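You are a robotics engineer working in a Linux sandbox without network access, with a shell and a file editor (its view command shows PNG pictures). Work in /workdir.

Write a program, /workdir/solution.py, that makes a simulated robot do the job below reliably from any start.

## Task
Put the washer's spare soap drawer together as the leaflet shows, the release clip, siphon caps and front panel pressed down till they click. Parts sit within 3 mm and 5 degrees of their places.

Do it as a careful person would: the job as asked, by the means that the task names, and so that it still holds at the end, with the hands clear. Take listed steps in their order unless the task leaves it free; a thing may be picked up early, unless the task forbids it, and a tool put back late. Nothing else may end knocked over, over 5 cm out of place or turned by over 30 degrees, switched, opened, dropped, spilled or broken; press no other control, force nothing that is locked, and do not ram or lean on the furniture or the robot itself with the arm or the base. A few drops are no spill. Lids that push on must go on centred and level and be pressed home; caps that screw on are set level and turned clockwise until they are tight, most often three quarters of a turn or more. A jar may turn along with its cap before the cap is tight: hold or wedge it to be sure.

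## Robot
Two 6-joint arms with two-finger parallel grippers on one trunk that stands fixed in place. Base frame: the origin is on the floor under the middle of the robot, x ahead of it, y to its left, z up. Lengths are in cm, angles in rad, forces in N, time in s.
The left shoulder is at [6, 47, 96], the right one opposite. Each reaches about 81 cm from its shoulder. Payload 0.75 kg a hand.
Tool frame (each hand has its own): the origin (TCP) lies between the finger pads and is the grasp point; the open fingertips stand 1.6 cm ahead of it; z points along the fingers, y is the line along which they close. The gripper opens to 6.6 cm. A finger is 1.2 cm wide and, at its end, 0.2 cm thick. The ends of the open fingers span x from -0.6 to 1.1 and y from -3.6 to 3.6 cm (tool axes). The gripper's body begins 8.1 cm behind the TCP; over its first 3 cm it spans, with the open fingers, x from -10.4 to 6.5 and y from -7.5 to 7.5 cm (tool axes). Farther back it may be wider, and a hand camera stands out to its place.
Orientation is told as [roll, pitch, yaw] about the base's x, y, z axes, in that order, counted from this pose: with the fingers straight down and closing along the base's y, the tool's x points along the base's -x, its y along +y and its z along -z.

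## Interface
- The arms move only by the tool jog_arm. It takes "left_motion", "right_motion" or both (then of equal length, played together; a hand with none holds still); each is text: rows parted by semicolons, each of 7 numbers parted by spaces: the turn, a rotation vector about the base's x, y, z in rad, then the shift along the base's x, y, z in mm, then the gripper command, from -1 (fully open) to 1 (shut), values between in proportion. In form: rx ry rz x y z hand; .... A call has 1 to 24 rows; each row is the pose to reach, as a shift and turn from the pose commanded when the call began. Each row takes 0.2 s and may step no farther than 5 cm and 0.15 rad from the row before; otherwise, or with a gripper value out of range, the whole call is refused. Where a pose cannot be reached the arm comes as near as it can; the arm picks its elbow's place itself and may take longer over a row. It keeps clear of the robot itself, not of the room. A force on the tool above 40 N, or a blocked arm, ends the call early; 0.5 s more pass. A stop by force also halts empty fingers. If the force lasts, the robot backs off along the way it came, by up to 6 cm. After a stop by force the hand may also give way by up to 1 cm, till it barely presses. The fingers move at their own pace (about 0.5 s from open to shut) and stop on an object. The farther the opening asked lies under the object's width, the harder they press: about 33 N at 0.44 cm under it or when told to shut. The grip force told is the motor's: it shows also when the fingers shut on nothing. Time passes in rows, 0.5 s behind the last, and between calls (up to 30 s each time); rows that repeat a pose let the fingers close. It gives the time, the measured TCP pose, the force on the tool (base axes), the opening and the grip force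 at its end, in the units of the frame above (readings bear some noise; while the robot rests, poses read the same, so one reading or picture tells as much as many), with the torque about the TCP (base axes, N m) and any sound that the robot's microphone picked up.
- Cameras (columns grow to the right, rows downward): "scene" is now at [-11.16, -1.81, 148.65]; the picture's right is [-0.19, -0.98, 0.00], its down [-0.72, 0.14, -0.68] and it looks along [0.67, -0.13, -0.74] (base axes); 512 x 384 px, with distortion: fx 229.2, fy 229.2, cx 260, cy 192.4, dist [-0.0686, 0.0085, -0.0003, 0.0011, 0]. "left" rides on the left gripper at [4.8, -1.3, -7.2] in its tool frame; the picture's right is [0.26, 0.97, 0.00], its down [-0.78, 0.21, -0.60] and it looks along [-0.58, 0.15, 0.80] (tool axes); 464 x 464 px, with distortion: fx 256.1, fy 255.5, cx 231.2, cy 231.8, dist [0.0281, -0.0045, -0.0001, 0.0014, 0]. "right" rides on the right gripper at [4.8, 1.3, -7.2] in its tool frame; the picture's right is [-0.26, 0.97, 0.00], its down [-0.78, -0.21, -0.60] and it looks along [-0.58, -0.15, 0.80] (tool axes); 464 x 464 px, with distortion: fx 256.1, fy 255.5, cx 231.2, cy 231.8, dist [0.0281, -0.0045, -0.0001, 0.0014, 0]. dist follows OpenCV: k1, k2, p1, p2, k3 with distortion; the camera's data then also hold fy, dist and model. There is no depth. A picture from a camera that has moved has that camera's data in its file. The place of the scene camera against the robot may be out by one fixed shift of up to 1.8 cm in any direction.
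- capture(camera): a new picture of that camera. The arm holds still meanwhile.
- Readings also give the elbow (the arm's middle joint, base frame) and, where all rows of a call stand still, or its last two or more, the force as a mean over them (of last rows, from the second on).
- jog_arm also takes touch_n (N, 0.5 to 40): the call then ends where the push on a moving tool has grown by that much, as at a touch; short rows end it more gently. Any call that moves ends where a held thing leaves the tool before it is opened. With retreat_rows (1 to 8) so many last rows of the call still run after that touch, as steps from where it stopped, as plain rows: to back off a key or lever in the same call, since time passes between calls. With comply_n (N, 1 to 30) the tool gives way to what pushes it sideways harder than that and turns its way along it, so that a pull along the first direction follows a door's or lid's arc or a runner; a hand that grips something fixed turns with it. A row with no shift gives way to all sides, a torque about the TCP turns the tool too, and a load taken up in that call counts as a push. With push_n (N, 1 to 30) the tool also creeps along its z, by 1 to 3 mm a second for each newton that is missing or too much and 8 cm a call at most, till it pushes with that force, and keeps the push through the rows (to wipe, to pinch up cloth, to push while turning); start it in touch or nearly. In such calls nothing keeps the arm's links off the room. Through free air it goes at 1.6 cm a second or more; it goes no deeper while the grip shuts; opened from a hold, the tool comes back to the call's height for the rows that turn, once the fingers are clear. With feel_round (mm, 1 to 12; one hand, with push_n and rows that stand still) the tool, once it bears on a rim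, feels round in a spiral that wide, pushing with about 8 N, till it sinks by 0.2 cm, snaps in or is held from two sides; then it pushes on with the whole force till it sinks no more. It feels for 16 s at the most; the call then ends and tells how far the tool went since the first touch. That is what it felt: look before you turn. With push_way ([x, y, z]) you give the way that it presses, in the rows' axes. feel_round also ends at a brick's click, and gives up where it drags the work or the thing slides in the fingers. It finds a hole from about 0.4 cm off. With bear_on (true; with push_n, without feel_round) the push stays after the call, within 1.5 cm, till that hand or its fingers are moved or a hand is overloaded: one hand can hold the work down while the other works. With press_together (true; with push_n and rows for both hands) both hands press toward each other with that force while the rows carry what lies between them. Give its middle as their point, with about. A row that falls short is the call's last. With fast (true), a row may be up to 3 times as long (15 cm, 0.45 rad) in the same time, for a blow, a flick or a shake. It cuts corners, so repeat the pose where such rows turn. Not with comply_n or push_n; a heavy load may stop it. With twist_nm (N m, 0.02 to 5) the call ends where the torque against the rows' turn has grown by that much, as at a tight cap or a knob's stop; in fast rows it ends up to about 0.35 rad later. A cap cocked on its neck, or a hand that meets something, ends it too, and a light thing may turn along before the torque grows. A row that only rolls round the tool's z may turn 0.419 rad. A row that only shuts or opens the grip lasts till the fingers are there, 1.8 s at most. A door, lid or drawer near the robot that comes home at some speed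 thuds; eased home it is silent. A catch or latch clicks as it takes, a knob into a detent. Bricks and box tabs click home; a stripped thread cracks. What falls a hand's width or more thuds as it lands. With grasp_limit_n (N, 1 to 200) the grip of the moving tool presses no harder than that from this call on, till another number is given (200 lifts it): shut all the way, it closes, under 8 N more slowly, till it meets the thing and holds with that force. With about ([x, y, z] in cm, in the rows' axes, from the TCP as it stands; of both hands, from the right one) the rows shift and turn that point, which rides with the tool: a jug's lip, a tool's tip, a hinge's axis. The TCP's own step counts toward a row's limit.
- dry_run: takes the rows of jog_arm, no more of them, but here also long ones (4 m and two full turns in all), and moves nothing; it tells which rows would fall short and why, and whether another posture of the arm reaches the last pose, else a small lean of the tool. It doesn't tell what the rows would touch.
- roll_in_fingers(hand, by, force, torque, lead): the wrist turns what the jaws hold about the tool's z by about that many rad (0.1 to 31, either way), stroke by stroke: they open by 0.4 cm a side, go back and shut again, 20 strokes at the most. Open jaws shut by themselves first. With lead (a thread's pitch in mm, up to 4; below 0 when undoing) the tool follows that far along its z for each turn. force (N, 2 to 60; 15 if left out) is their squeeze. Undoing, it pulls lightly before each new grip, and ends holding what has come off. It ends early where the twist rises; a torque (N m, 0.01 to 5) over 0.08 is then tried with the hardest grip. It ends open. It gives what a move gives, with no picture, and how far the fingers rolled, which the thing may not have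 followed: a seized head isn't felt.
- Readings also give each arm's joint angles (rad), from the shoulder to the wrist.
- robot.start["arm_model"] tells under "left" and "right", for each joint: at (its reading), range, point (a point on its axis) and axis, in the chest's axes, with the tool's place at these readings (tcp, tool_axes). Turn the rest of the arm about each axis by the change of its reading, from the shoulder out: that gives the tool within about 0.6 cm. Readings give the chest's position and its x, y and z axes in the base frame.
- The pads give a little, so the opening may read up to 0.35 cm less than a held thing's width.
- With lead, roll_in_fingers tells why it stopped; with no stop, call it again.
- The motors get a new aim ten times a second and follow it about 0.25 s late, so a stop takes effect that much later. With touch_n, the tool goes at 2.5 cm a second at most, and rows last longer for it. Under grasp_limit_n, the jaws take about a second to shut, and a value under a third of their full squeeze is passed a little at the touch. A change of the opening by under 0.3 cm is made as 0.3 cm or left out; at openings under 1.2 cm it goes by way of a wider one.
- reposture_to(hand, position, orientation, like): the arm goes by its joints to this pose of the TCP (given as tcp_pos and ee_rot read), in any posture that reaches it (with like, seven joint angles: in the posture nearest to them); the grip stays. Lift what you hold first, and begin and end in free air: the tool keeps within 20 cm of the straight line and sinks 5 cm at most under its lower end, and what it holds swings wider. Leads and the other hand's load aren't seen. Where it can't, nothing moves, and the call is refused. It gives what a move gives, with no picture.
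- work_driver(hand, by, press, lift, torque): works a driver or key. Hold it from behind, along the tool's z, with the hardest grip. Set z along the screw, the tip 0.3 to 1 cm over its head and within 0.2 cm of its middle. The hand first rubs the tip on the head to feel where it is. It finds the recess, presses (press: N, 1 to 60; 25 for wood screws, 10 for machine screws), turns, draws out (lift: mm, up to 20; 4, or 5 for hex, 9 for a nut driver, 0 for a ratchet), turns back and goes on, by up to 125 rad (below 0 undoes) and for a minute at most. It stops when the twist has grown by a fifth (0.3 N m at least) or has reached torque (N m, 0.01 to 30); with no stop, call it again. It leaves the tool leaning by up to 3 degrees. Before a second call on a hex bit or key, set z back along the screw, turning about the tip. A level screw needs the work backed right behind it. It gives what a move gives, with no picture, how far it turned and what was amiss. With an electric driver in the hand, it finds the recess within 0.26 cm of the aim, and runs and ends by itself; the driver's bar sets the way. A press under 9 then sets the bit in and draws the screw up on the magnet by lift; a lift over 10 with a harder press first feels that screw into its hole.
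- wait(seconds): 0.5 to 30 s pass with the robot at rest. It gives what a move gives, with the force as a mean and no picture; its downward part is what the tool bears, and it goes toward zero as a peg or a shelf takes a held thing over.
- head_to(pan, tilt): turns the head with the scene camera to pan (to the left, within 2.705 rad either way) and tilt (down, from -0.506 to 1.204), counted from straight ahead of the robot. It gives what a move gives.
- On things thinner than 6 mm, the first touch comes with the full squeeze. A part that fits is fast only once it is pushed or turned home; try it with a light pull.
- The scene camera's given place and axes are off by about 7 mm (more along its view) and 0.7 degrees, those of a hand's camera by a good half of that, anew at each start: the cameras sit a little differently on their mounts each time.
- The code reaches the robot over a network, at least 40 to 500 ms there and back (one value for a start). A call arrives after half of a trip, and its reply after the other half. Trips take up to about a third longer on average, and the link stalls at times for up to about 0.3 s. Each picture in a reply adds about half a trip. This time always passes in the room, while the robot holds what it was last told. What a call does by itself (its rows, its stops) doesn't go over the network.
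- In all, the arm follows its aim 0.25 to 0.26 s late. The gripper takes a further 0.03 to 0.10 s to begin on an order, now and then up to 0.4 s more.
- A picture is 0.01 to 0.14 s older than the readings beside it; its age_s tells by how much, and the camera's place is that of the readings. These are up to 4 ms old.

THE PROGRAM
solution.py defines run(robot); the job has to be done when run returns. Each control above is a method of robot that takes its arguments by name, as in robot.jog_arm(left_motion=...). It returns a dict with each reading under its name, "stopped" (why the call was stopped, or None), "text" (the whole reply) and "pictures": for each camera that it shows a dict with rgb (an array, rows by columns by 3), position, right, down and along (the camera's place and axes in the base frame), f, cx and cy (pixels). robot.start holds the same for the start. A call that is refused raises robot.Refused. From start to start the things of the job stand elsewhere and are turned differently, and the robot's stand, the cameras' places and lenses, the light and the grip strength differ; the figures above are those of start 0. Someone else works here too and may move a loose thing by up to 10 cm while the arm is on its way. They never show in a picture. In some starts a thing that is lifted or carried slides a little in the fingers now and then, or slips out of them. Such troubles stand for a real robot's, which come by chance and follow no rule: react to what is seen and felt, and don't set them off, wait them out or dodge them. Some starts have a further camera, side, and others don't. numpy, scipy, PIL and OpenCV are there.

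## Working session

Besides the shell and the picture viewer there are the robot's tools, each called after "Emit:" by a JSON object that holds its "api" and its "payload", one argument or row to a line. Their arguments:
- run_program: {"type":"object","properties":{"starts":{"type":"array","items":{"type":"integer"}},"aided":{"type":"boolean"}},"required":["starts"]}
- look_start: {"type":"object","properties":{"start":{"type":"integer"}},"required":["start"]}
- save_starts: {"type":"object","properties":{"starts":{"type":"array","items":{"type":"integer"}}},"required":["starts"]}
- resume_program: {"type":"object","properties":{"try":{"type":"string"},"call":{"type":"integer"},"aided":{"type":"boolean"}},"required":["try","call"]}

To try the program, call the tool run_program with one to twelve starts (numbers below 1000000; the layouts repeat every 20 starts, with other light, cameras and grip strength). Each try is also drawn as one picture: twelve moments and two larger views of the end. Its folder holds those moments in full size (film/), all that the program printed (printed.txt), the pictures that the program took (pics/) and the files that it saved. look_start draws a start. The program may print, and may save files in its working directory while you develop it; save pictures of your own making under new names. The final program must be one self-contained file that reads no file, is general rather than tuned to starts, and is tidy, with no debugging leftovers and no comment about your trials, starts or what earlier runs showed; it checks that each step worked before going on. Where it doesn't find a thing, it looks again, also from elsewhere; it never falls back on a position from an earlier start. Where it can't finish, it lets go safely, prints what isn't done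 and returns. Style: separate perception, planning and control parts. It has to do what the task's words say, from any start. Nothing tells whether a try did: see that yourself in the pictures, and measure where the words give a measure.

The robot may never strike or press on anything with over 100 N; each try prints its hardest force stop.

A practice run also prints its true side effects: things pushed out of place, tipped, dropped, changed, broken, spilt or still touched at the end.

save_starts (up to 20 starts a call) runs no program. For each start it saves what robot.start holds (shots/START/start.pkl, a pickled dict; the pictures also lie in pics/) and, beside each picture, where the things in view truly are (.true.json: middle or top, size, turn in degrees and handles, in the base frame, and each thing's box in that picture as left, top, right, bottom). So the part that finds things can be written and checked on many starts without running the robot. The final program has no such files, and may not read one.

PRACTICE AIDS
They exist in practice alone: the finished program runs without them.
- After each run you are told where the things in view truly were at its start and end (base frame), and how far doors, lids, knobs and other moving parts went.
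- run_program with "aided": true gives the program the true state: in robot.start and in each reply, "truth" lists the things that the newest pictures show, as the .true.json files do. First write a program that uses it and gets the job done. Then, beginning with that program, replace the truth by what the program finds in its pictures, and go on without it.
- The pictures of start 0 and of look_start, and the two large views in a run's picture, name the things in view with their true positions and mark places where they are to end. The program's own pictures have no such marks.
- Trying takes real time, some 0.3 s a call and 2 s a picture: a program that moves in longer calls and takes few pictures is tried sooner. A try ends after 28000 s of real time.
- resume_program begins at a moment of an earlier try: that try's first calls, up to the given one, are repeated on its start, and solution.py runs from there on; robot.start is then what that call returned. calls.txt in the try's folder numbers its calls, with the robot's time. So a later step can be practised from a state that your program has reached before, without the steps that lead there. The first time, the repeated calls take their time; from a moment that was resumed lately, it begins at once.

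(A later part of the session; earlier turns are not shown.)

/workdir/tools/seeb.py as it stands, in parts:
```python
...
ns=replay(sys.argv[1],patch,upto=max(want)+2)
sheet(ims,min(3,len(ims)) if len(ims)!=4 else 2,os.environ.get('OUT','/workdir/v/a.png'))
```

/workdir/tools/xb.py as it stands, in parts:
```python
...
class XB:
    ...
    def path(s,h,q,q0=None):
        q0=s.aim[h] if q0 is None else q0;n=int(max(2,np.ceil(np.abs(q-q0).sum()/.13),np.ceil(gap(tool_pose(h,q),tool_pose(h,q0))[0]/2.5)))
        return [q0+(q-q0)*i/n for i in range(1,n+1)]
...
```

View /workdir/runs/032_start215/film.png

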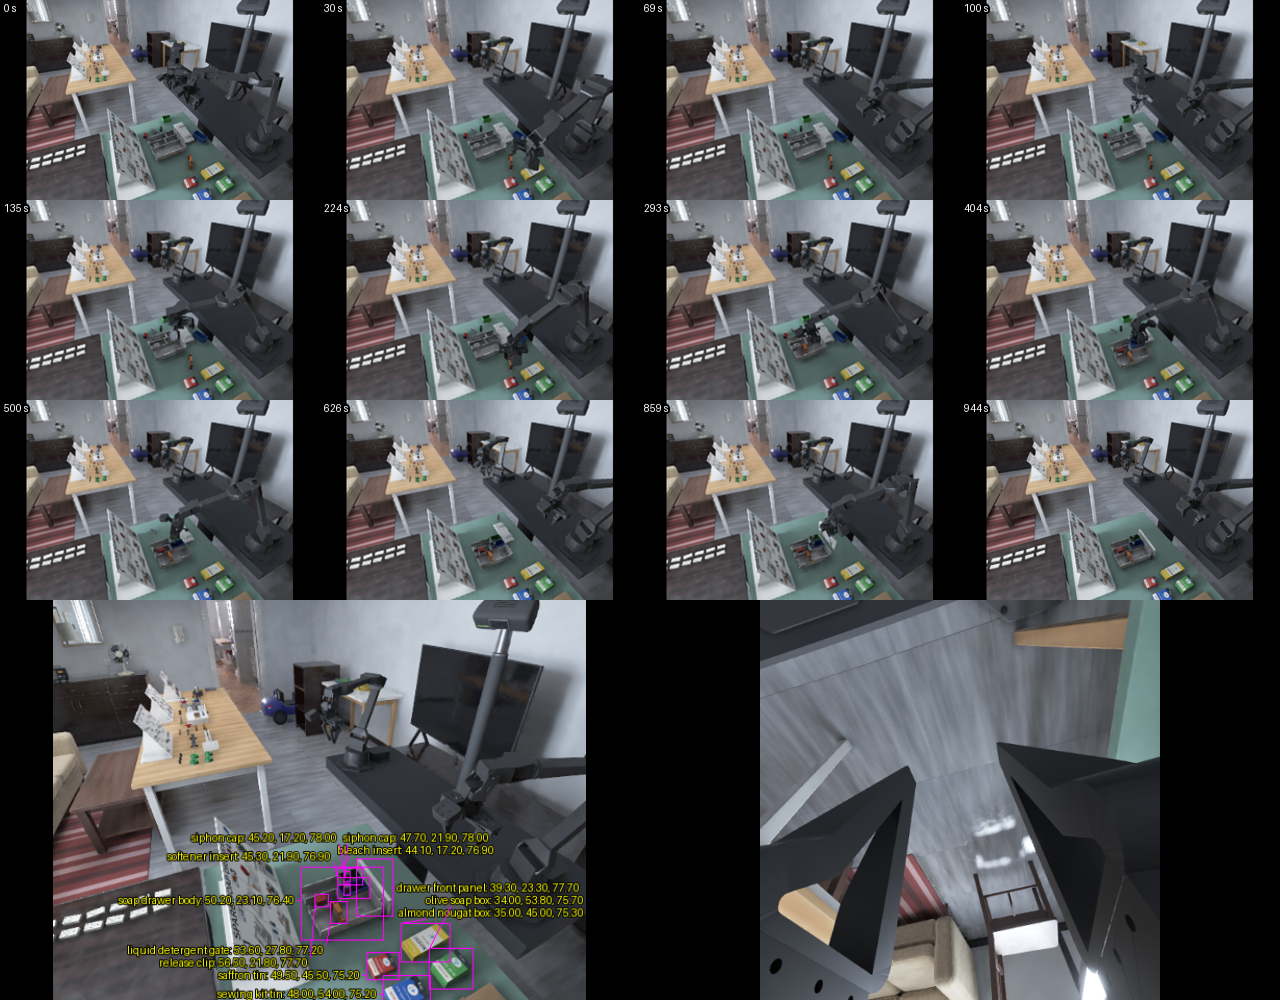

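```bash
cd /workdir; sed -n '1,3p;100,104p' runs/032_start215/calls.txt | cut -c1-220; for d in runs/032_*; do echo $d snap $(grep -c snap $d/calls.txt) thud $(grep -c thud $d/calls.txt) pics $(ls $d/pics/*.png | wc -l); done; ls runs/032_start214/pics | head -100 | tr '\n' ' '
```

```text
1 3.0 s jog_arm
2 4.1 s reposture_to
3 6.6 s jog_arm
100 295.7 s jog_arm
101 297.0 s jog_arm
102 298.2 s jog_arm
103 300.1 s jog_arm
104 302.4 s jog_arm
runs/032_start213 snap 0 thud 0 pics 79
runs/032_start214 snap 0 thud 0 pics 71
runs/032_start215 snap 0 thud 0 pics 92
runs/032_start216 snap 0 thud 0 pics 67
runs/032_start217 snap 0 thud 0 pics 81
runs/032_start218 snap 0 thud 0 pics 75
runs/032_start219 snap 0 thud 0 pics 77
runs/032_start220 snap 0 thud 0 pics 82
runs/032_start221 snap 0 thud 0 pics 83
runs/032_start222 snap 0 thud 0 pics 73
000_left.json 000_left.png 000_right.json 000_right.png 000_scene.json 000_scene.png 000_side.json 000_side.png 006_left.json 006_left.png 010_left.json 010_left.png 013_left.json 013_left.png 015_left.json 015_left.png 019_left.json 019_left.png 025_left.json 025_left.png 029_left.json 029_left.png 033_right.json 033_right.png 036_right.json 036_right.png 039_right.json 039_right.png 045_right.json 045_right.png 049_right.json 049_right.png 052_right.json 052_right.png 058_left.json 058_left.png 060_left.json 060_left.png 064_left.json 064_left.png 075_left.json 075_left.png 079_left.json 079_left.png 086_left.json 086_left.png 097_left.json 097_left.png 102_left.json 102_left.png 106_right.json 106_right.png 117_right.json 117_right.png 120_right.json 120_right.png 133_right.json 133_right.png 143_right.json 143_right.png 147_right.json 147_right.png 152_right.json 152_right.png 157_right.json 157_right.png 163_right.json 163_right.png 167_left.json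 167_left.png 169_left.json 169_left.png 171_left.json 171_left.png 175_left.json 175_left.png 177_left.json 177_left.png 189_left.json 189_left.png 192_left.json 192_left.png 197_left.json 197_left.png 206_left.json 206_left.png 209_left.json 209_left.png 217_right.json 217_right.png 229_right.json 229_right.png 233_right.json 233_right.png 237_right.json 237_right.png 247_right.json 247_right.png 251_right.json 251_right.png 
```

Emit:
{"api": "run_program", "payload": {
  "starts": [223,224,225,226,227,228,229,230,231,232]
}}

```text
start 223: the program ran to its end; ended at 646 s after 326 calls; force stops 0; side effects: none; picture: runs/033_start223/film.png
truly, at the start (base frame, cm): soap drawer body middle [49.1, 7.1, 76.4], turned -87.0 degrees; softener insert middle [42.0, 25.6, 75.9], turned 54.0 degrees; bleach insert middle [31.1, 18.1, 75.9], turned -136.0 degrees; liquid detergent gate middle [58.6, 27.3, 76.8], turned 79.0 degrees; siphon cap middle [53.4, -4.7, 76.4], turned 18.0 degrees; siphon cap middle [46.4, -16.9, 76.4], turned -20.0 degrees; release clip middle [62.2, -16.2, 75.1], turned -43.0 degrees; drawer front panel middle [31.9, 1.9, 77.6], turned -113.0 degrees; almond nougat box middle [35.0, 35.0, 75.3], turned -88.0 degrees
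truly, at the end (base frame, cm): soap drawer body middle [49.0, 7.1, 76.4], turned -88.0 degrees; softener insert middle [44.2, 5.6, 76.9], turned -87.0 degrees; bleach insert middle [43.2, 0.8, 76.9], turned -87.0 degrees; liquid detergent gate middle [52.1, 11.9, 77.2], turned -87.0 degrees; siphon cap middle [46.6, 5.7, 78.0], turned 7.0 degrees; siphon cap middle [44.4, 0.9, 78.0], turned 117.0 degrees; release clip middle [55.4, 6.1, 77.7], turned 93.0 degrees; drawer front panel middle [38.1, 6.6, 77.7], turned -87.0 degrees; olive soap box middle [34.0, 43.8, 75.7], turned -88.0 degrees; almond nougat box middle [35.0, 35.0, 75.3], turned -88.0 degrees; sewing kit tin middle [48.0, 44.0, 75.2], turned -92.0 degrees; saffron tin middle [49.5, 35.5, 75.2], turned -95.0 degrees; brown parcel carton back bottom flap middle [31.6, 62.5, 75.2], turned to 0.0 degrees (shut 90.0, open 0.0); brown parcel carton back wall middle [41.0, 62.5, 75.2], turned to 178.0 degrees (shut 90.0, open 0.0); brown parcel carton back top flap middle [50.4, 62.5, 75.2], turned to 0.0 degrees (shut 90.0, open 0.0)
truly, parts that move: brown parcel carton back top flap turns from 90 (shut) to 0 (open) degrees: 0 at the start, 0 to 0 on the way, 0 at the end; brown parcel carton back wall turns from 90 (shut) to 0 (open) degrees: 178 at the start, 178 to 178 on the way, 178 at the end; brown parcel carton back bottom flap turns from 90 (shut) to 0 (open) degrees: 0 at the start, 0 to 0 on the way, 0 at the end; brown parcel carton right wall turns from 90 (shut) to 0 (open) degrees: 2 at the start, 2 to 2 on the way, 2 at the end; brown parcel carton right top flap turns from 90 (shut) to 0 (open) degrees: -0 at the start, -0 to -0 on the way, -0 at the end; brown parcel carton right bottom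 flap turns from 90 (shut) to 0 (open) degrees: -0 at the start, -0 to -0 on the way, -0 at the end
The drawer is put together.

start 224: the program ran to its end; ended at 910 s after 467 calls; force stops 0; side effects: none; picture: runs/033_start224/film.png
truly, at the start (base frame, cm): soap drawer body middle [48.6, -0.7, 76.4], turned 79.0 degrees; softener insert middle [47.6, 14.2, 75.9], turned -83.0 degrees; bleach insert middle [32.4, -19.6, 75.9], turned -57.0 degrees; liquid detergent gate middle [33.3, 13.2, 76.8], turned 172.0 degrees; siphon cap middle [55.4, -18.0, 76.4], turned -5.0 degrees; siphon cap middle [46.1, -21.5, 74.9], turned -127.0 degrees; release clip middle [59.4, -22.7, 75.1], turned -100.0 degrees; drawer front panel middle [30.9, -1.2, 77.6], turned -76.0 degrees; almond nougat box middle [35.0, 25.0, 75.3], turned -88.0 degrees; saffron tin middle [49.5, 25.5, 75.2], turned -95.0 degrees; olive soap box middle [34.0, 33.8, 75.7], turned -88.0 degrees; sewing kit tin middle [48.0, 34.0, 75.2], turned -92.0 degrees; soap drawer leaflet middle [76.3, -5.2, 87.3], turned -89.0 degrees
truly, at the end (base frame, cm): soap drawer body middle [48.1, -1.1, 76.4], turned 80.0 degrees; softener insert middle [53.1, -0.6, 76.9], turned 80.0 degrees; bleach insert middle [55.0, 3.8, 76.9], turned 80.0 degrees; liquid detergent gate middle [44.0, -5.1, 77.2], turned -100.0 degrees; siphon cap middle [50.8, -0.2, 78.0], turned -75.0 degrees; siphon cap middle [53.8, 4.0, 78.0], turned 107.0 degrees; release clip middle [42.0, 1.3, 77.7], turned -100.0 degrees; drawer front panel middle [58.8, -3.0, 77.7], turned 80.0 degrees; olive soap box middle [34.0, 33.8, 75.7], turned -88.0 degrees; almond nougat box middle [35.0, 25.0, 75.3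], turned -88.0 degrees; brown parcel carton back bottom flap middle [31.6, 52.5, 75.2], turned to 0.0 degrees (shut 90.0, open 0.0); brown parcel carton back wall middle [41.0, 52.5, 75.2], turned to 178.0 degrees (shut 90.0, open 0.0); sewing kit tin middle [48.0, 34.0, 75.2], turned -92.0 degrees; saffron tin middle [49.5, 25.5, 75.2], turned -95.0 degrees; brown parcel carton back top flap middle [50.4, 52.5, 75.2], turned to 0.0 degrees (shut 90.0, open 0.0); brown parcel carton front bottom flap middle [31.6, 69.5, 74.2], turned to 0.0 degrees (shut 90.0, open 0.0)
truly, parts that move: brown parcel carton right top flap turns from 90 (shut) to 0 (open) degrees: -0 at the start, -0 to -0 on the way, -0 at the end; brown parcel carton right wall turns from 90 (shut) to 0 (open) degrees: 2 at the start, 2 to 2 on the way, 2 at the end; brown parcel carton back wall turns from 90 (shut) to 0 (open) degrees: 178 at the start, 178 to 178 on the way, 178 at the end; brown parcel carton back top flap turns from 90 (shut) to 0 (open) degrees: 0 at the start, 0 to 0 on the way, 0 at the end; brown parcel carton back bottom flap turns from 90 (shut) to 0 (open) degrees: 0 at the start, 0 to 0 on the way, 0 at the end; brown parcel carton right bottom flap turns from 90 (shut) to 0 (open) degrees: -0 at the start, -0 to -0 on the way, -0 at the end; brown parcel carton front bottom flap turns from 90 (shut) to 0 (open) degrees: 0 at the start, 0 to 0 on the way, 0 at the end
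The drawer is put together.

start 225: the program ran to its end; ended at 788 s after 373 calls; force stops 0; side effects: none; picture: runs/033_start225/film.png
truly, at the start (base frame, cm): soap drawer body middle [51.7, 6.7, 76.4], turned -89.0 degrees; softener insert middle [36.5, 20.2, 75.9], turned 92.0 degrees; bleach insert middle [33.8, -13.3, 75.9], turned 4.0 degrees; liquid detergent gate middle [57.2, 24.5, 76.8], turned 113.0 degrees; siphon cap middle [34.5, -4.7, 76.4], turned -28.0 degrees; siphon cap middle [56.3, -14.2, 76.4], turned -3.0 degrees; release clip middle [50.6, -8.1, 75.1], turned -102.0 degrees; drawer front panel middle [38.4, 2.4, 77.6], turned -90.0 degrees; almond nougat box middle [35.0, 35.0, 75.3], turned -88.0 degrees; saffron tin middle [49.5, 35.5, 75.2], turned -95.0 degrees; olive soap box middle [34.0, 43.8, 75.7], turned -88.0 degrees
truly, at the end (base frame, cm): soap drawer body middle [51.6, 6.9, 76.4], turned -89.0 degrees; softener insert middle [46.8, 5.6, 76.9], turned -89.0 degrees; bleach insert middle [45.6, 0.8, 76.9], turned -89.0 degrees; liquid detergent gate middle [54.9, 11.7, 77.2], turned 91.0 degrees; siphon cap middle [49.2, 5.6, 78.0], turned -85.0 degrees; siphon cap middle [46.8, 0.8, 78.0], turned 14.0 degrees; release clip middle [57.9, 5.7, 77.7], turned -89.0 degrees; drawer front panel middle [40.7, 6.8, 77.7], turned -89.0 degrees; olive soap box middle [34.0, 43.8, 75.7], turned -88.0 degrees; almond nougat box middle [35.0, 35.0, 75.3], turned -88.0 degrees; brown parcel carton right bottom flap middle [32.0, 59.0, 74.5], turned to -0.0 degrees (shut 90.0, open 0.0); sewing kit tin middle [48.0, 44.0, 75.2], turned -92.0 degrees; saffron tin middle [49.5, 35.5, 75.2], turned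 -95.0 degrees; brown parcel carton back bottom flap middle [31.6, 62.5, 75.2], turned to 0.0 degrees (shut 90.0, open 0.0); brown parcel carton back wall middle [41.0, 62.5, 75.2], turned to 178.0 degrees (shut 90.0, open 0.0)
truly, parts that move: brown parcel carton right bottom flap turns from 90 (shut) to 0 (open) degrees: -0 at the start, -0 to -0 on the way, -0 at the end; brown parcel carton back top flap turns from 90 (shut) to 0 (open) degrees: 0 at the start, 0 to 0 on the way, 0 at the end; brown parcel carton back wall turns from 90 (shut) to 0 (open) degrees: 178 at the start, 178 to 178 on the way, 178 at the end; brown parcel carton back bottom flap turns from 90 (shut) to 0 (open) degrees: 0 at the start, 0 to 0 on the way, 0 at the end; brown parcel carton right wall turns from 90 (shut) to 0 (open) degrees: 2 at the start, 2 to 2 on the way, 2 at the end; brown parcel carton right top flap turns from 90 (shut) to 0 (open) degrees: -0 at the start, -0 to -0 on the way, -0 at the end
bleach insert: the bleach insert is no longer there
The drawer is put together.

start 226: the program ran to its end; ended at 908 s after 465 calls; force stops 0; side effects: none; picture: runs/033_start226/film.png
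truly, at the start (base frame, cm): soap drawer body middle [48.8, 12.5, 76.4], turned -68.0 degrees; softener insert middle [27.1, -2.7, 75.9], turned -158.0 degrees; bleach insert middle [33.5, -13.6, 75.9], turned 112.0 degrees; liquid detergent gate middle [31.2, 21.0, 76.8], turned 119.0 degrees; siphon cap middle [40.5, -5.2, 74.9], turned 36.0 degrees; siphon cap middle [59.4, -12.9, 76.4], turned 21.0 degrees; release clip middle [52.4, -8.2, 75.1], turned 174.0 degrees; drawer front panel middle [33.3, 5.0, 77.6], turned -90.0 degrees; almond nougat box middle [35.0, 35.0, 75.3], turned -88.0 degrees; saffron tin middle [49.5, 35.5, 75.2], turned -95.0 degrees; olive soap box middle [34.0, 43.8, 75.7], turned -88.0 degrees; sewing kit tin middle [48.0, 44.0, 75.2], turned -92.0 degrees; soap drawer leaflet middle [74.2, 8.5, 87.3], turned -88.0 degrees
truly, at the end (base frame, cm): soap drawer body middle [48.5, 12.5, 76.4], turned -67.0 degrees; softener insert middle [44.6, 9.4, 76.9], turned -67.0 degrees; bleach insert middle [45.3, 4.7, 76.9], turned -67.0 degrees; liquid detergent gate middle [49.7, 18.2, 77.2], turned 113.0 degrees; siphon cap middle [46.3, 5.2, 78.0], turned -87.0 degrees; siphon cap middle [46.8, 10.4, 78.0], turned -165.0 degrees; release clip middle [54.8, 13.7, 77.7], turned 113.0 degrees; drawer front panel middle [38.4, 8.3, 77.7], turned -67.0 degrees; olive soap box middle [34.0, 43.8, 75.7], turned -88.0 degrees; almond nougat box middle [35.0, 35.0, 75.3], turned -88.0 degrees; sewing kit tin middle [48.0, 44.0, 75.2], turned -92.0 degrees; brown parcel carton right bottom flap middle [32.0, 59.0, 74.5], turned to -0.0 degrees (shut 90.0, open 0.0); saffron tin middle [49.5, 35.5, 75.2], turned -95.0 degrees; brown parcel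 carton back bottom flap middle [31.6, 62.5, 75.2], turned to 0.0 degrees (shut 90.0, open 0.0); brown parcel carton back wall middle [41.0, 62.5, 75.2], turned to 178.0 degrees (shut 90.0, open 0.0)
truly, parts that move: brown parcel carton back top flap turns from 90 (shut) to 0 (open) degrees: 0 at the start, 0 to 0 on the way, 0 at the end; brown parcel carton right bottom flap turns from 90 (shut) to 0 (open) degrees: -0 at the start, -0 to -0 on the way, -0 at the end; brown parcel carton right top flap turns from 90 (shut) to 0 (open) degrees: -0 at the start, -0 to -0 on the way, -0 at the end; brown parcel carton back wall turns from 90 (shut) to 0 (open) degrees: 178 at the start, 178 to 178 on the way, 178 at the end; brown parcel carton back bottom flap turns from 90 (shut) to 0 (open) degrees: 0 at the start, 0 to 0 on the way, 0 at the end; brown parcel carton right wall turns from 90 (shut) to 0 (open) degrees: 2 at the start, 2 to 2 on the way, 2 at the end
bleach insert: the bleach insert does not go in
The drawer is put together.

start 227: the program ran to its end; ended at 710 s after 424 calls; force stops 0; side effects: none; picture: runs/033_start227/film.png
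truly, at the start (base frame, cm): soap drawer body middle [50.1, 2.7, 76.4], turned -92.0 degrees; softener insert middle [31.5, 18.3, 75.9], turned -115.0 degrees; bleach insert middle [30.7, -13.7, 75.9], turned 168.0 degrees; liquid detergent gate middle [51.3, 21.5, 76.8], turned -20.0 degrees; siphon cap middle [42.9, -9.2, 76.4], turned 26.0 degrees; siphon cap middle [48.7, -14.7, 74.9], turned 29.0 degrees; release clip middle [62.3, -12.1, 75.1], turned 110.0 degrees; drawer front panel middle [34.1, 1.7, 77.6], turned -75.0 degrees; almond nougat box middle [35.0, 35.0, 75.3], turned -88.0 degrees
truly, at the end (base frame, cm): soap drawer body middle [49.9, 2.5, 76.4], turned -92.0 degrees; softener insert middle [45.0, 1.3, 76.9], turned -92.0 degrees; bleach insert middle [43.6, -3.3, 76.9], turned -92.0 degrees; liquid detergent gate middle [53.4, 7.1, 77.2], turned -92.0 degrees; siphon cap middle [47.4, 1.3, 78.0], turned 10.0 degrees; siphon cap middle [44.8, -3.4, 78.0], turned -85.0 degrees; release clip middle [56.2, 1.0, 77.7], turned -92.0 degrees; drawer front panel middle [39.0, 2.9, 77.7], turned -92.0 degrees; olive soap box middle [34.0, 43.8, 75.7], turned -88.0 degrees; almond nougat box middle [35.0, 35.0, 75.3], turned -88.0 degrees; sewing kit tin middle [48.0, 44.0, 75.2], turned -92.0 degrees; saffron tin middle [49.5, 35.5, 75.2], turned -95.0 degrees; brown parcel carton back bottom flap middle [31.6, 62.5, 75.2], turned to 0.0 degrees (shut 90.0, open 0.0); brown parcel carton back wall middle [41.0, 62.5, 75.2], turned to 178.0 degrees (shut 90.0, open 0.0); brown parcel carton back top flap middle [50.4, 62.5, 75.2], turned to 0.0 degrees (shut 90.0, open 0.0)
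truly, parts that move: brown parcel carton right top flap turns from 90 (shut) to 0 (open) degrees: -0 at the start, -0 to -0 on the way, -0 at the end; brown parcel carton back bottom flap turns from 90 (shut) to 0 (open) degrees: 0 at the start, 0 to 0 on the way, 0 at the end; brown parcel carton back wall turns from 90 (shut) to 0 (open) degrees: 178 at the start, 178 to 178 on the way, 178 at the end; brown parcel carton back top flap turns from 90 (shut) to 0 (open) degrees: 0 at the start, 0 to 0 on the way, 0 at the end; brown parcel carton right wall turns from 90 (shut) to 0 (open) degrees: 2 at the start, 2 to 2 on the way, 2 at the end; brown parcel carton right bottom flap turns from 90 (shut) to 0 (open) degrees: -0 at the start, -0 to -0 on the way, -0 at the end
release clip: the release clip is no longer there
The drawer is put together.

start 228: the program ran to its end; ended at 760 s after 427 calls; force stops 0; side effects: none; picture: runs/033_start228/film.png
truly, at the start (base frame, cm): soap drawer body middle [57.0, 1.9, 76.4], turned -99.0 degrees; softener insert middle [53.9, 20.6, 75.9], turned -75.0 degrees; bleach insert middle [44.9, -18.6, 75.9], turned -166.0 degrees; liquid detergent gate middle [32.5, 14.4, 76.8], turned 88.0 degrees; siphon cap middle [55.0, -13.9, 76.4], turned 0.0 degrees; siphon cap middle [57.9, -20.1, 76.4], turned -33.0 degrees; release clip middle [60.0, -15.2, 75.1], turned 142.0 degrees; drawer front panel middle [39.4, -0.5, 75.2], turned 89.0 degrees; almond nougat box middle [40.0, 30.0, 75.3], turned -88.0 degrees
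truly, at the end (base frame, cm): soap drawer body middle [44.8, 7.7, 76.4], turned -99.0 degrees; softener insert middle [39.9, 7.1, 76.9], turned -99.0 degrees; bleach insert middle [37.9, 2.7, 76.9], turned -99.0 degrees; liquid detergent gate middle [48.9, 11.8, 77.2], turned -99.0 degrees; siphon cap middle [42.2, 6.7, 78.0], turned 49.0 degrees; siphon cap middle [39.1, 2.6, 78.0], turned 1.0 degrees; release clip middle [50.9, 5.4, 77.7], turned -98.0 degrees; drawer front panel middle [34.0, 9.3, 77.7], turned -98.0 degrees; olive soap box middle [39.0, 38.8, 75.7], turned -88.0 degrees; almond nougat box middle [40.0, 30.0, 75.3], turned -88.0 degrees; brown parcel carton right bottom flap middle [37.0, 54.0, 74.5], turned to -0.0 degrees (shut 90.0, open 0.0); brown parcel carton back bottom flap middle [36.6, 57.5, 75.2], turned to 0.0 degrees (shut 90.0, open 0.0); sewing kit tin middle [53.0, 39.0, 75.2], turned -92.0 degrees; brown parcel carton back wall middle [46.0, 57.5, 75.2], turned to 178.0 degrees (shut 90.0, open 0.0); saffron tin middle [54.5, 30.5, 75.2], turned -95.0 degrees
truly, parts that move: brown parcel carton right wall turns from 90 (shut) to 0 (open) degrees: 2 at the start, 2 to 2 on the way, 2 at the end; brown parcel carton right top flap turns from 90 (shut) to 0 (open) degrees: -0 at the start, -0 to -0 on the way, -0 at the end; brown parcel carton right bottom flap turns from 90 (shut) to 0 (open) degrees: -0 at the start, -0 to -0 on the way, -0 at the end; brown parcel carton back top flap turns from 90 (shut) to 0 (open) degrees: 0 at the start, 0 to 0 on the way, 0 at the end; brown parcel carton back wall turns from 90 (shut) to 0 (open) degrees: 178 at the start, 178 to 178 on the way, 178 at the end; brown parcel carton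 back bottom flap turns from 90 (shut) to 0 (open) degrees: 0 at the start, 0 to 0 on the way, 0 at the end
softener insert: the softener insert is no longer there
The drawer is put together.

start 229: the program ran to its end; ended at 639 s after 346 calls; force stops 0; side effects: none; picture: runs/033_start229/film.png
truly, at the start (base frame, cm): soap drawer body middle [51.2, 7.1, 76.4], turned -163.0 degrees; softener insert middle [27.6, 10.9, 75.9], turned -167.0 degrees; bleach insert middle [29.5, -9.1, 75.9], turned 12.0 degrees; liquid detergent gate middle [40.9, 24.8, 76.8], turned 89.0 degrees; siphon cap middle [44.0, -9.5, 76.4], turned 9.0 degrees; siphon cap middle [45.9, -14.0, 76.4], turned 32.0 degrees; release clip middle [60.9, -9.0, 75.1], turned -127.0 degrees; drawer front panel middle [34.7, 9.6, 77.6], turned -87.0 degrees; almond nougat box middle [35.0, 35.0, 75.3], turned -88.0 degrees; saffron tin middle [49.5, 35.5, 75.2], turned -95.0 degrees; olive soap box middle [34.0, 43.8, 75.7], turned -88.0 degrees
truly, at the end (base frame, cm): soap drawer body middle [51.3, 7.1, 76.4], turned -163.0 degrees; softener insert middle [48.5, 11.3, 76.9], turned -163.0 degrees; bleach insert middle [43.8, 11.0, 76.9], turned -162.0 degrees; liquid detergent gate middle [56.7, 5.4, 77.2], turned -163.0 degrees; siphon cap middle [49.2, 9.1, 78.0], turned 54.0 degrees; siphon cap middle [44.1, 9.9, 78.0], turned -55.0 degrees; release clip middle [51.9, 0.7, 77.7], turned -163.0 degrees; drawer front panel middle [48.0, 17.5, 77.7], turned -163.0 degrees; olive soap box middle [34.0, 43.8, 75.7], turned -88.0 degrees; almond nougat box middle [35.0, 35.0, 75.3], turned -88.0 degrees; brown parcel carton right bottom flap middle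 [32.0, 59.0, 74.5], turned to -0.0 degrees (shut 90.0, open 0.0); sewing kit tin middle [48.0, 44.0, 75.2], turned -92.0 degrees; saffron tin middle [49.5, 35.5, 75.2], turned -95.0 degrees; brown parcel carton back bottom flap middle [31.6, 62.5, 75.2], turned to 0.0 degrees (shut 90.0, open 0.0); brown parcel carton back wall middle [41.0, 62.5, 75.2], turned to 178.0 degrees (shut 90.0, open 0.0); brown parcel carton back top flap middle [50.4, 62.5, 75.2], turned to 0.0 degrees (shut 90.0, open 0.0)
truly, parts that move: brown parcel carton back top flap turns from 90 (shut) to 0 (open) degrees: 0 at the start, 0 to 0 on the way, 0 at the end; brown parcel carton right wall turns from 90 (shut) to 0 (open) degrees: 2 at the start, 2 to 2 on the way, 2 at the end; brown parcel carton right top flap turns from 90 (shut) to 0 (open) degrees: -0 at the start, -0 to -0 on the way, -0 at the end; brown parcel carton right bottom flap turns from 90 (shut) to 0 (open) degrees: -0 at the start, -0 to -0 on the way, -0 at the end; brown parcel carton back bottom flap turns from 90 (shut) to 0 (open) degrees: 0 at the start, 0 to 0 on the way, 0 at the end; brown parcel carton back wall turns from 90 (shut) to 0 (open) degrees: 178 at the start, 178 to 178 on the way, 178 at the end
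bleach insert: the bleach insert is no longer there
The drawer is put together.

start 230: the program ran to its end; ended at 670 s after 381 calls; force stops 0; side effects: none; picture: runs/033_start230/film.png
truly, at the start (base frame, cm): soap drawer body middle [53.7, -1.1, 76.4], turned -88.0 degrees; softener insert middle [43.6, 14.5, 75.9], turned -91.0 degrees; bleach insert middle [34.2, -18.4, 75.9], turned -42.0 degrees; liquid detergent gate middle [44.3, 21.9, 76.8], turned -136.0 degrees; siphon cap middle [40.3, -5.8, 76.4], turned 20.0 degrees; siphon cap middle [53.5, -20.8, 76.4], turned 6.0 degrees; release clip middle [58.8, -15.4, 75.1], turned -105.0 degrees; drawer front panel middle [35.7, 5.2, 77.6], turned -89.0 degrees; almond nougat box middle [40.0, 30.0, 75.3], turned -88.0 degrees
truly, at the end (base frame, cm): soap drawer body middle [51.8, 1.1, 76.4], turned -66.0 degrees; softener insert middle [48.0, -2.0, 76.9], turned -66.0 degrees; bleach insert middle [48.8, -6.8, 76.9], turned -66.0 degrees; liquid detergent gate middle [53.0, 6.8, 77.2], turned 114.0 degrees; siphon cap middle [49.9, -6.4, 78.0], turned 103.0 degrees; siphon cap middle [50.2, -1.0, 78.0], turned -46.0 degrees; release clip middle [58.1, 2.6, 77.7], turned 115.0 degrees; drawer front panel middle [41.9, -3.4, 77.7], turned -66.0 degrees; olive soap box middle [39.0, 38.8, 75.7], turned -88.0 degrees; almond nougat box middle [40.0, 30.0, 75.3], turned -88.0 degrees; brown parcel carton back bottom flap middle [36.6, 57.5, 75.2], turned to 0.0 degrees (shut 90.0, open 0.0); sewing kit tin middle [53.0, 39.0, 75.2], turned -92.0 degrees; brown parcel carton back wall middle [46.0, 57.5, 75.2], turned to 178.0 degrees (shut 90.0, open 0.0); saffron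 tin middle [54.5, 30.5, 75.2], turned -95.0 degrees; brown parcel carton right top flap middle [55.0, 54.0, 74.5], turned to -0.0 degrees (shut 90.0, open 0.0); brown parcel carton back top flap middle [55.4, 57.5, 75.2], turned to 0.0 degrees (shut 90.0, open 0.0)
truly, parts that move: brown parcel carton right top flap turns from 90 (shut) to 0 (open) degrees: -0 at the start, -0 to -0 on the way, -0 at the end; brown parcel carton back bottom flap turns from 90 (shut) to 0 (open) degrees: 0 at the start, 0 to 0 on the way, 0 at the end; brown parcel carton back wall turns from 90 (shut) to 0 (open) degrees: 178 at the start, 178 to 178 on the way, 178 at the end; brown parcel carton back top flap turns from 90 (shut) to 0 (open) degrees: 0 at the start, 0 to 0 on the way, 0 at the end; brown parcel carton right wall turns from 90 (shut) to 0 (open) degrees: 2 at the start, 2 to 2 on the way, 2 at the end; brown parcel carton right bottom flap turns from 90 (shut) to 0 (open) degrees: -0 at the start, -0 to -0 on the way, -0 at the end
The drawer is put together.

start 231: the program ran to its end; ended at 696 s after 370 calls; force stops 0; side effects: none; picture: runs/033_start231/film.png
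truly, at the start (base frame, cm): soap drawer body middle [54.1, 0.6, 76.4], turned -173.0 degrees; softener insert middle [34.2, 20.5, 75.9], turned 138.0 degrees; bleach insert middle [32.2, -20.9, 75.9], turned -105.0 degrees; liquid detergent gate middle [48.9, 17.6, 76.8], turned -50.0 degrees; siphon cap middle [55.0, -18.6, 76.4], turned 5.0 degrees; siphon cap middle [46.6, -18.1, 76.4], turned -7.0 degrees; release clip middle [59.7, -19.1, 75.1], turned 124.0 degrees; drawer front panel middle [34.6, 2.9, 77.6], turned -63.0 degrees; almond nougat box middle [35.0, 30.0, 75.3], turned -88.0 degrees; saffron tin middle [49.5, 30.5, 75.2], turned -95.0 degrees; olive soap box middle [34.0, 38.8, 75.7], turned -88.0 degrees; sewing kit tin middle [48.0, 39.0, 75.2], turned -92.0 degrees
truly, at the end (base frame, cm): soap drawer body middle [54.3, 0.5, 76.4], turned -172.0 degrees; softener insert middle [52.4, 5.0, 76.9], turned -172.0 degrees; bleach insert middle [47.5, 5.7, 76.9], turned -172.0 degrees; liquid detergent gate middle [59.5, -2.1, 77.2], turned -173.0 degrees; siphon cap middle [47.7, 4.5, 78.0], turned 101.0 degrees; siphon cap middle [52.7, 2.7, 78.0], turned 89.0 degrees; release clip middle [53.9, -5.9, 77.7], turned 8.0 degrees; drawer front panel middle [52.9, 11.3, 77.7], turned -172.0 degrees; olive soap box middle [34.0, 38.8, 75.7], turned -88.0 degrees; almond nougat box middle [35.0, 30.0, 75.3], turned -88.0 degrees; brown parcel carton back bottom flap middle [31.6, 57.5, 75.2], turned to 0.0 degrees (shut 90.0, open 0.0); sewing kit tin middle [48.0, 39.0, 75.2], turned -92.0 degrees; brown parcel carton back wall middle [41.0, 57.5, 75.2], turned to 178.0 degrees (shut 90.0, open 0.0); saffron tin middle [49.5, 30.5, 75.2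], turned -95.0 degrees; brown parcel carton back top flap middle [50.4, 57.5, 75.2], turned to 0.0 degrees (shut 90.0, open 0.0)
truly, parts that move: brown parcel carton right top flap turns from 90 (shut) to 0 (open) degrees: -0 at the start, -0 to -0 on the way, -0 at the end; brown parcel carton back top flap turns from 90 (shut) to 0 (open) degrees: 0 at the start, 0 to 0 on the way, 0 at the end; brown parcel carton back bottom flap turns from 90 (shut) to 0 (open) degrees: 0 at the start, 0 to 0 on the way, 0 at the end; brown parcel carton back wall turns from 90 (shut) to 0 (open) degrees: 178 at the start, 178 to 178 on the way, 178 at the end; brown parcel carton right wall turns from 90 (shut) to 0 (open) degrees: 2 at the start, 2 to 2 on the way, 2 at the end
The drawer is put together.

start 232: the program ran to its end; ended at 733 s after 423 calls; force stops 0; side effects: none; picture: runs/033_start232/film.png
truly, at the start (base frame, cm): soap drawer body middle [50.6, 11.7, 76.4], turned -89.0 degrees; softener insert middle [32.9, 29.2, 75.9], turned -12.0 degrees; bleach insert middle [33.0, -7.0, 75.9], turned 110.0 degrees; liquid detergent gate middle [49.7, 28.1, 76.8], turned -107.0 degrees; siphon cap middle [43.9, -6.4, 74.9], turned 47.0 degrees; siphon cap middle [50.1, -7.3, 76.4], turned 10.0 degrees; release clip middle [60.2, -6.3, 75.1], turned -155.0 degrees; drawer front panel middle [34.5, 7.7, 77.6], turned -79.0 degrees; almond nougat box middle [35.0, 40.0, 75.3], turned -88.0 degrees
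truly, at the end (base frame, cm): soap drawer body middle [50.3, 12.1, 76.4], turned -90.0 degrees; softener insert middle [45.5, 10.8, 76.9], turned -90.0 degrees; bleach insert middle [44.3, 6.2, 76.9], turned -90.0 degrees; liquid detergent gate middle [53.8, 16.8, 77.2], turned -90.0 degrees; siphon cap middle [45.4, 6.1, 78.0], turned 99.0 degrees; siphon cap middle [47.9, 10.8, 78.0], turned -8.0 degrees; release clip middle [56.7, 10.7, 77.7], turned 90.0 degrees; drawer front panel middle [39.4, 12.1, 77.7], turned -90.0 degrees; almond nougat box middle [35.0, 40.0, 75.3], turned -88.0 degrees; olive soap box middle [34.0, 48.8, 75.7], turned -88.0 degrees; saffron tin middle [49.5, 40.5, 75.2], turned -95.0 degrees; sewing kit tin middle [48.0, 49.0, 75.2], turned -92.0 degrees; brown parcel carton right bottom flap middle [32.0, 64.0, 74.5], turned to -0.0 degrees (shut 90.0, open 0.0); brown parcel carton back bottom flap middle [31.6, 67.5, 75.2], turned to 0.0 degrees (shut 90.0, open 0.0); brown parcel carton right wall middle [41.0, 64.0, 74.5], turned to 2.0 degrees (shut 90.0, open 0.0); brown parcel carton back wall middle [41.0, 67.5, 75.2], turned to 178.0 degrees (shut 90.0, open 0.0)
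truly, parts that move: brown parcel carton right top flap turns from 90 (shut) to 0 (open) degrees: -0 at the start, -0 to -0 on the way, -0 at the end; brown parcel carton right wall turns from 90 (shut) to 0 (open) degrees: 2 at the start, 2 to 2 on the way, 2 at the end; brown parcel carton back top flap turns from 90 (shut) to 0 (open) degrees: 0 at the start, 0 to 0 on the way, 0 at the end; brown parcel carton back wall turns from 90 (shut) to 0 (open) degrees: 178 at the start, 178 to 178 on the way, 178 at the end; brown parcel carton right bottom flap turns from 90 (shut) to 0 (open) degrees: -0 at the start, -0 to -0 on the way, -0 at the end; brown parcel carton back bottom flap turns from 90 (shut) to 0 (open) degrees: 0 at the start, 0 to 0 on the way, 0 at the end
bleach insert: the bleach insert sits askew in the fingers
bleach's siphon cap: the siphon cap is no longer there
The drawer is put together.
```

```bash
cd /workdir; cat > /tmp/end2.txt <<'E'
223 49.0 7.1 76.4 -88  44.2 5.6 76.9 -87  43.2 0.8 76.9 -87  52.1 11.9 77.2 -87  46.6 5.7 78 0  44.4 0.9 78 0  55.4 6.1 77.7 93  38.1 6.6 77.7 -87
224 48.1 -1.1 76.4 80  53.1 -0.6 76.9 80  55.0 3.8 76.9 80  44.0 -5.1 77.2 -100  50.8 -0.2 78 0  53.8 4.0 78 0  42.0 1.3 77.7 -100  58.8 -3.0 77.7 80
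225 51.6 6.9 76.4 -89  46.8 5.6 76.9 -89  45.6 0.8 76.9 -89  54.9 11.7 77.2 91  49.2 5.6 78 0  46.8 0.8 78 0  57.9 5.7 77.7 -89  40.7 6.8 77.7 -89
226 48.5 12.5 76.4 -67  44.6 9.4 76.9 -67  45.3 4.7 76.9 -67  49.7 18.2 77.2 113  46.3 5.2 78 0  46.8 10.4 78 0  54.8 13.7 77.7 113  38.4 8.3 77.7 -67
227 49.9 2.5 76.4 -92  45.0 1.3 76.9 -92  43.6 -3.3 76.9 -92  53.4 7.1 77.2 -92  47.4 1.3 78 0  44.8 -3.4 78 0  56.2 1.0 77.7 -92  39.0 2.9 77.7 -92
228 44.8 7.7 76.4 -99  39.9 7.1 76.9 -99  37.9 2.7 76.9 -99  48.9 11.8 77.2 -99  42.2 6.7 78 0  39.1 2.6 78 0  50.9 5.4 77.7 -98  34.0 9.3 77.7 -98
229 51.3 7.1 76.4 -163  48.5 11.3 76.9 -163  43.8 11.0 76.9 -162  56.7 5.4 77.2 -163  49.2 9.1 78 0  44.1 9.9 78 0  51.9 0.7 77.7 -163  48.0 17.5 77.7 -163
230 51.8 1.1 76.4 -66  48.0 -2.0 76.9 -66  48.8 -6.8 76.9 -66  53.0 6.8 77.2 114  49.9 -6.4 78 0  50.2 -1.0 78 0  58.1 2.6 77.7 115  41.9 -3.4 77.7 -66
231 54.3 0.5 76.4 -172  52.4 5.0 76.9 -172  47.5 5.7 76.9 -172  59.5 -2.1 77.2 -173  47.7 4.5 78 0  52.7 2.7 78 0  53.9 -5.9 77.7 8  52.9 11.3 77.7 -172
232 50.3 12.1 76.4 -90  45.5 10.8 76.9 -90  44.3 6.2 76.9 -90  53.8 16.8 77.2 -90  45.4 6.1 78 0  47.9 10.8 78 0  56.7 10.7 77.7 90  39.4 12.1 77.7 -90
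E
python3 /tmp/end.py /tmp/end2.txt
cat > tools/seq.py <<'E'
"""seq.py run from to cols size: sheet of the program's pictures"""
import sys,glob,os,cv2,numpy as np
r,a,b,c,s=sys.argv[1],*map(int,sys.argv[2:6]);ims=[]
for f in sorted(glob.glob(f'/workdir/runs/{r}/pics/*.png')):
    n=os.path.basename(f)
    if a<=int(n[:3])<=b and ('left' in n or 'right' in n):
        im=cv2.resize(cv2.imread(f),(s,s),interpolation=cv2.INTER_AREA);cv2.putText(im,n[:5],(3,14),0,.5,(0,255,255),1);ims.append(im)
while len(ims)%c:ims.append(ims[0]*0)
cv2.imwrite(sys.argv[6] if len(sys.argv)>6 else '/workdir/v/a.png',np.vstack([np.hstack(ims[i:i+c]) for i in range(0,len(ims),c)]))
E
python3 tools/seq.py 033_start232 130 340 8 200
```

```text
223 worst mm 1.2 worst deg 1.0
224 worst mm 1.1 worst deg 0.0
225 worst mm 1.1 worst deg 0.0
226 worst mm 1.4 worst deg 0.0
227 worst mm 1.0 worst deg 0.0
228 worst mm 1.1 worst deg 1.0
229 worst mm 1.5 worst deg 1.0
230 worst mm 1.4 worst deg 1.0
231 worst mm 1.2 worst deg 1.0
232 worst mm 1.5 worst deg 0.0
```

View /workdir/v/a.png

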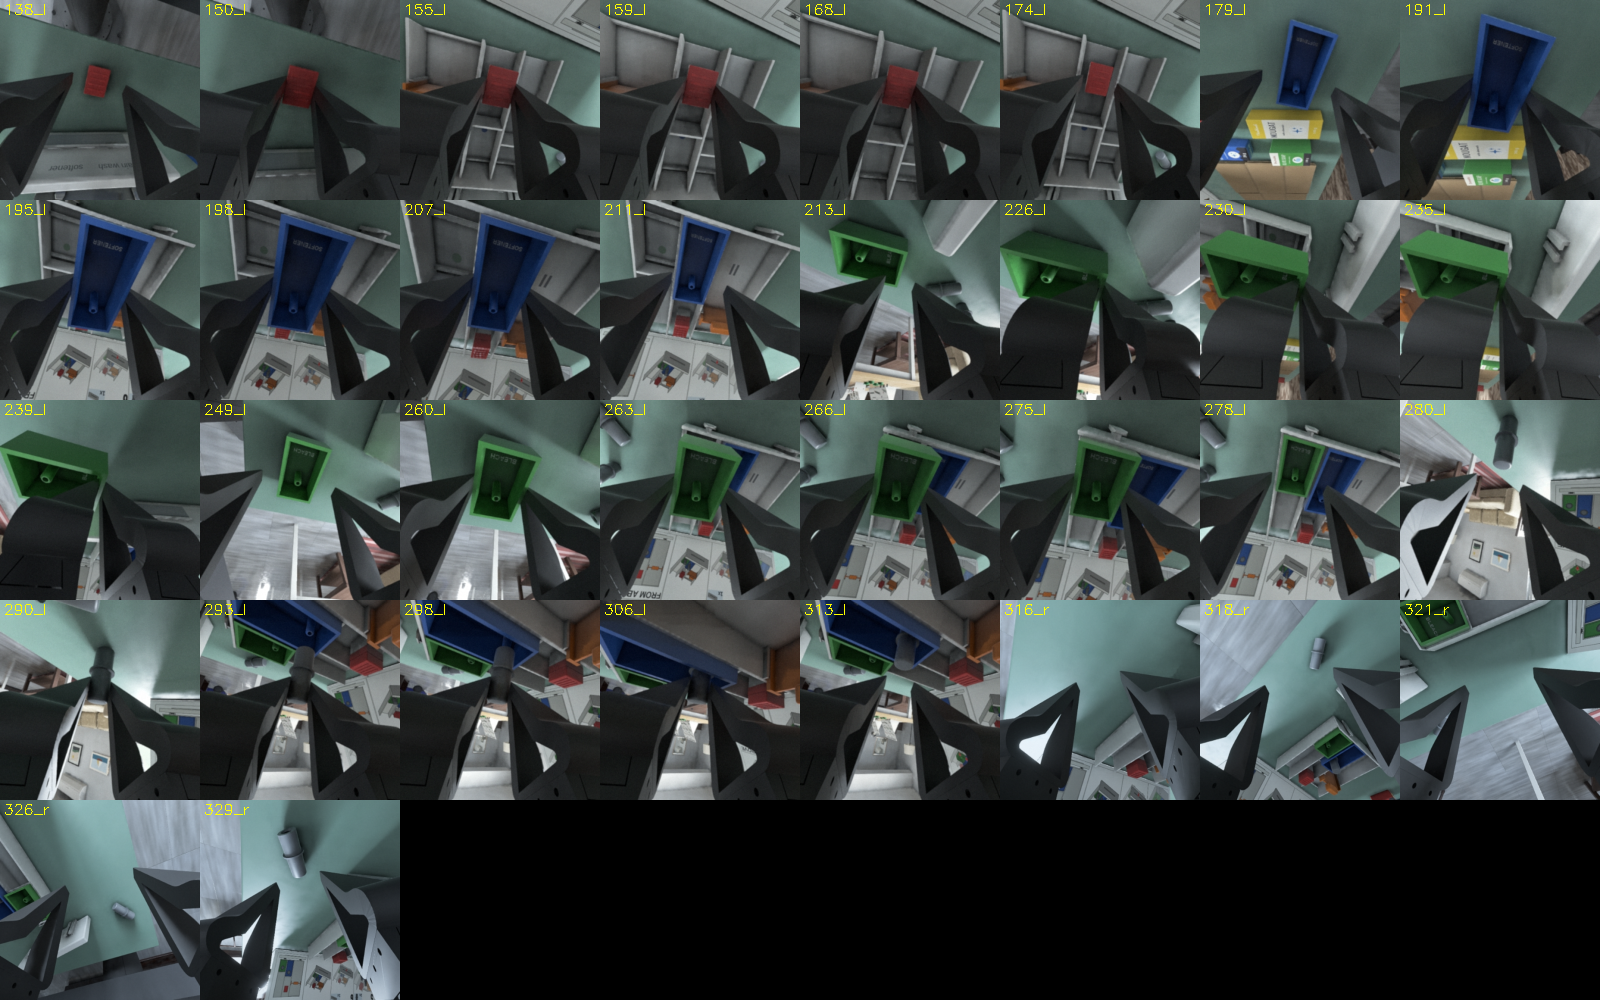

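```bash
cd /workdir; python3 tools/seq.py 033_start226 170 320 8 200 v/a.png; python3 tools/seq.py 032_start215 335 465 8 200 v/b.png
```

```text
(no output)
```

View /workdir/v/a.png

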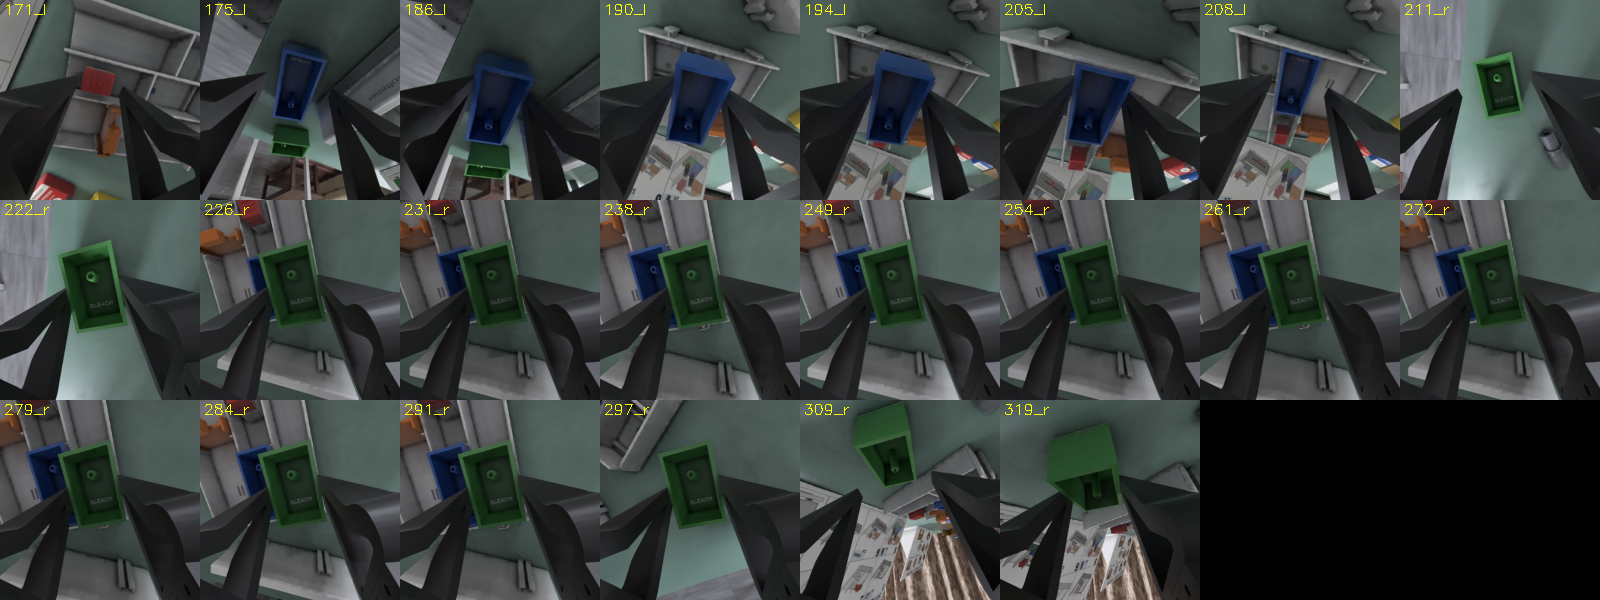

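View /workdir/v/b.png

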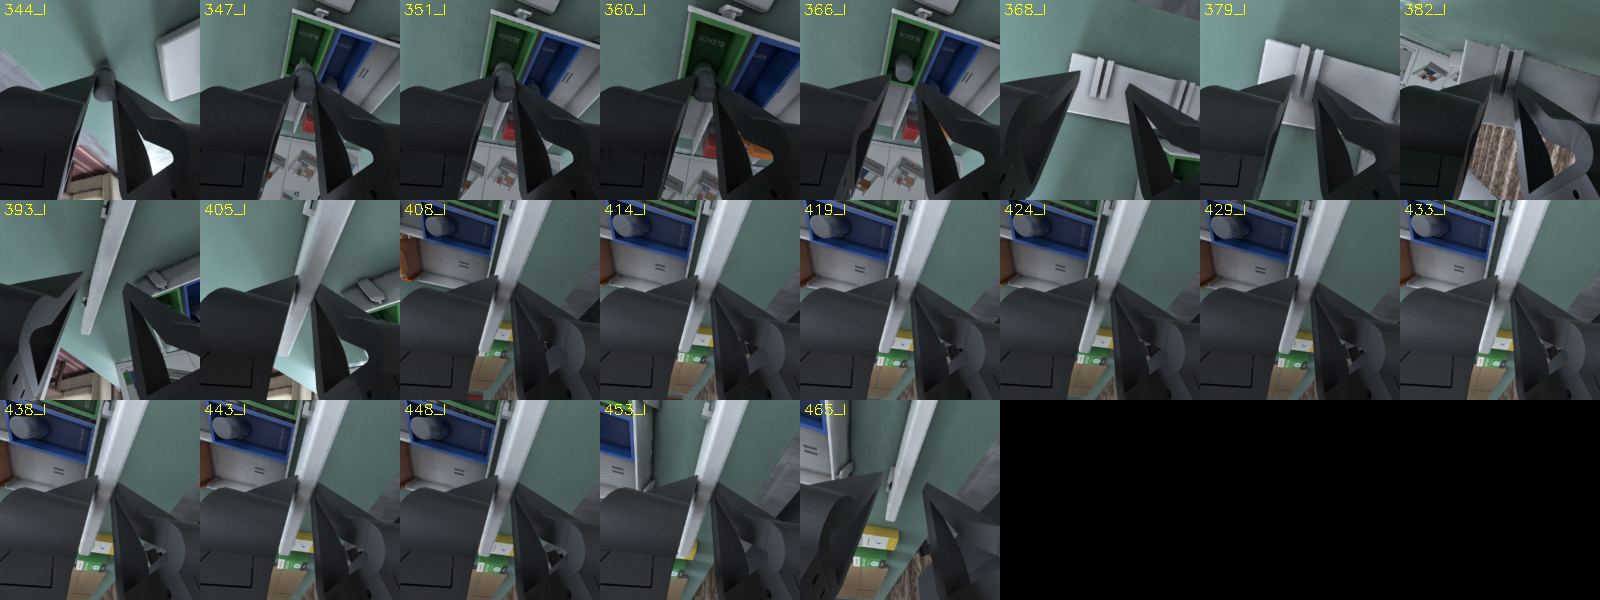

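```bash
cd /workdir; md5sum solution.py runs/032_start213/solution.py runs/033_start232/solution.py; grep -c -i "truth\|TRACE\|pickle\|open(" solution.py
```

```text
087369953298670f89db34681ac1ae7c  solution.py
087369953298670f89db34681ac1ae7c  runs/032_start213/solution.py
087369953298670f89db34681ac1ae7c  runs/033_start232/solution.py
0
```

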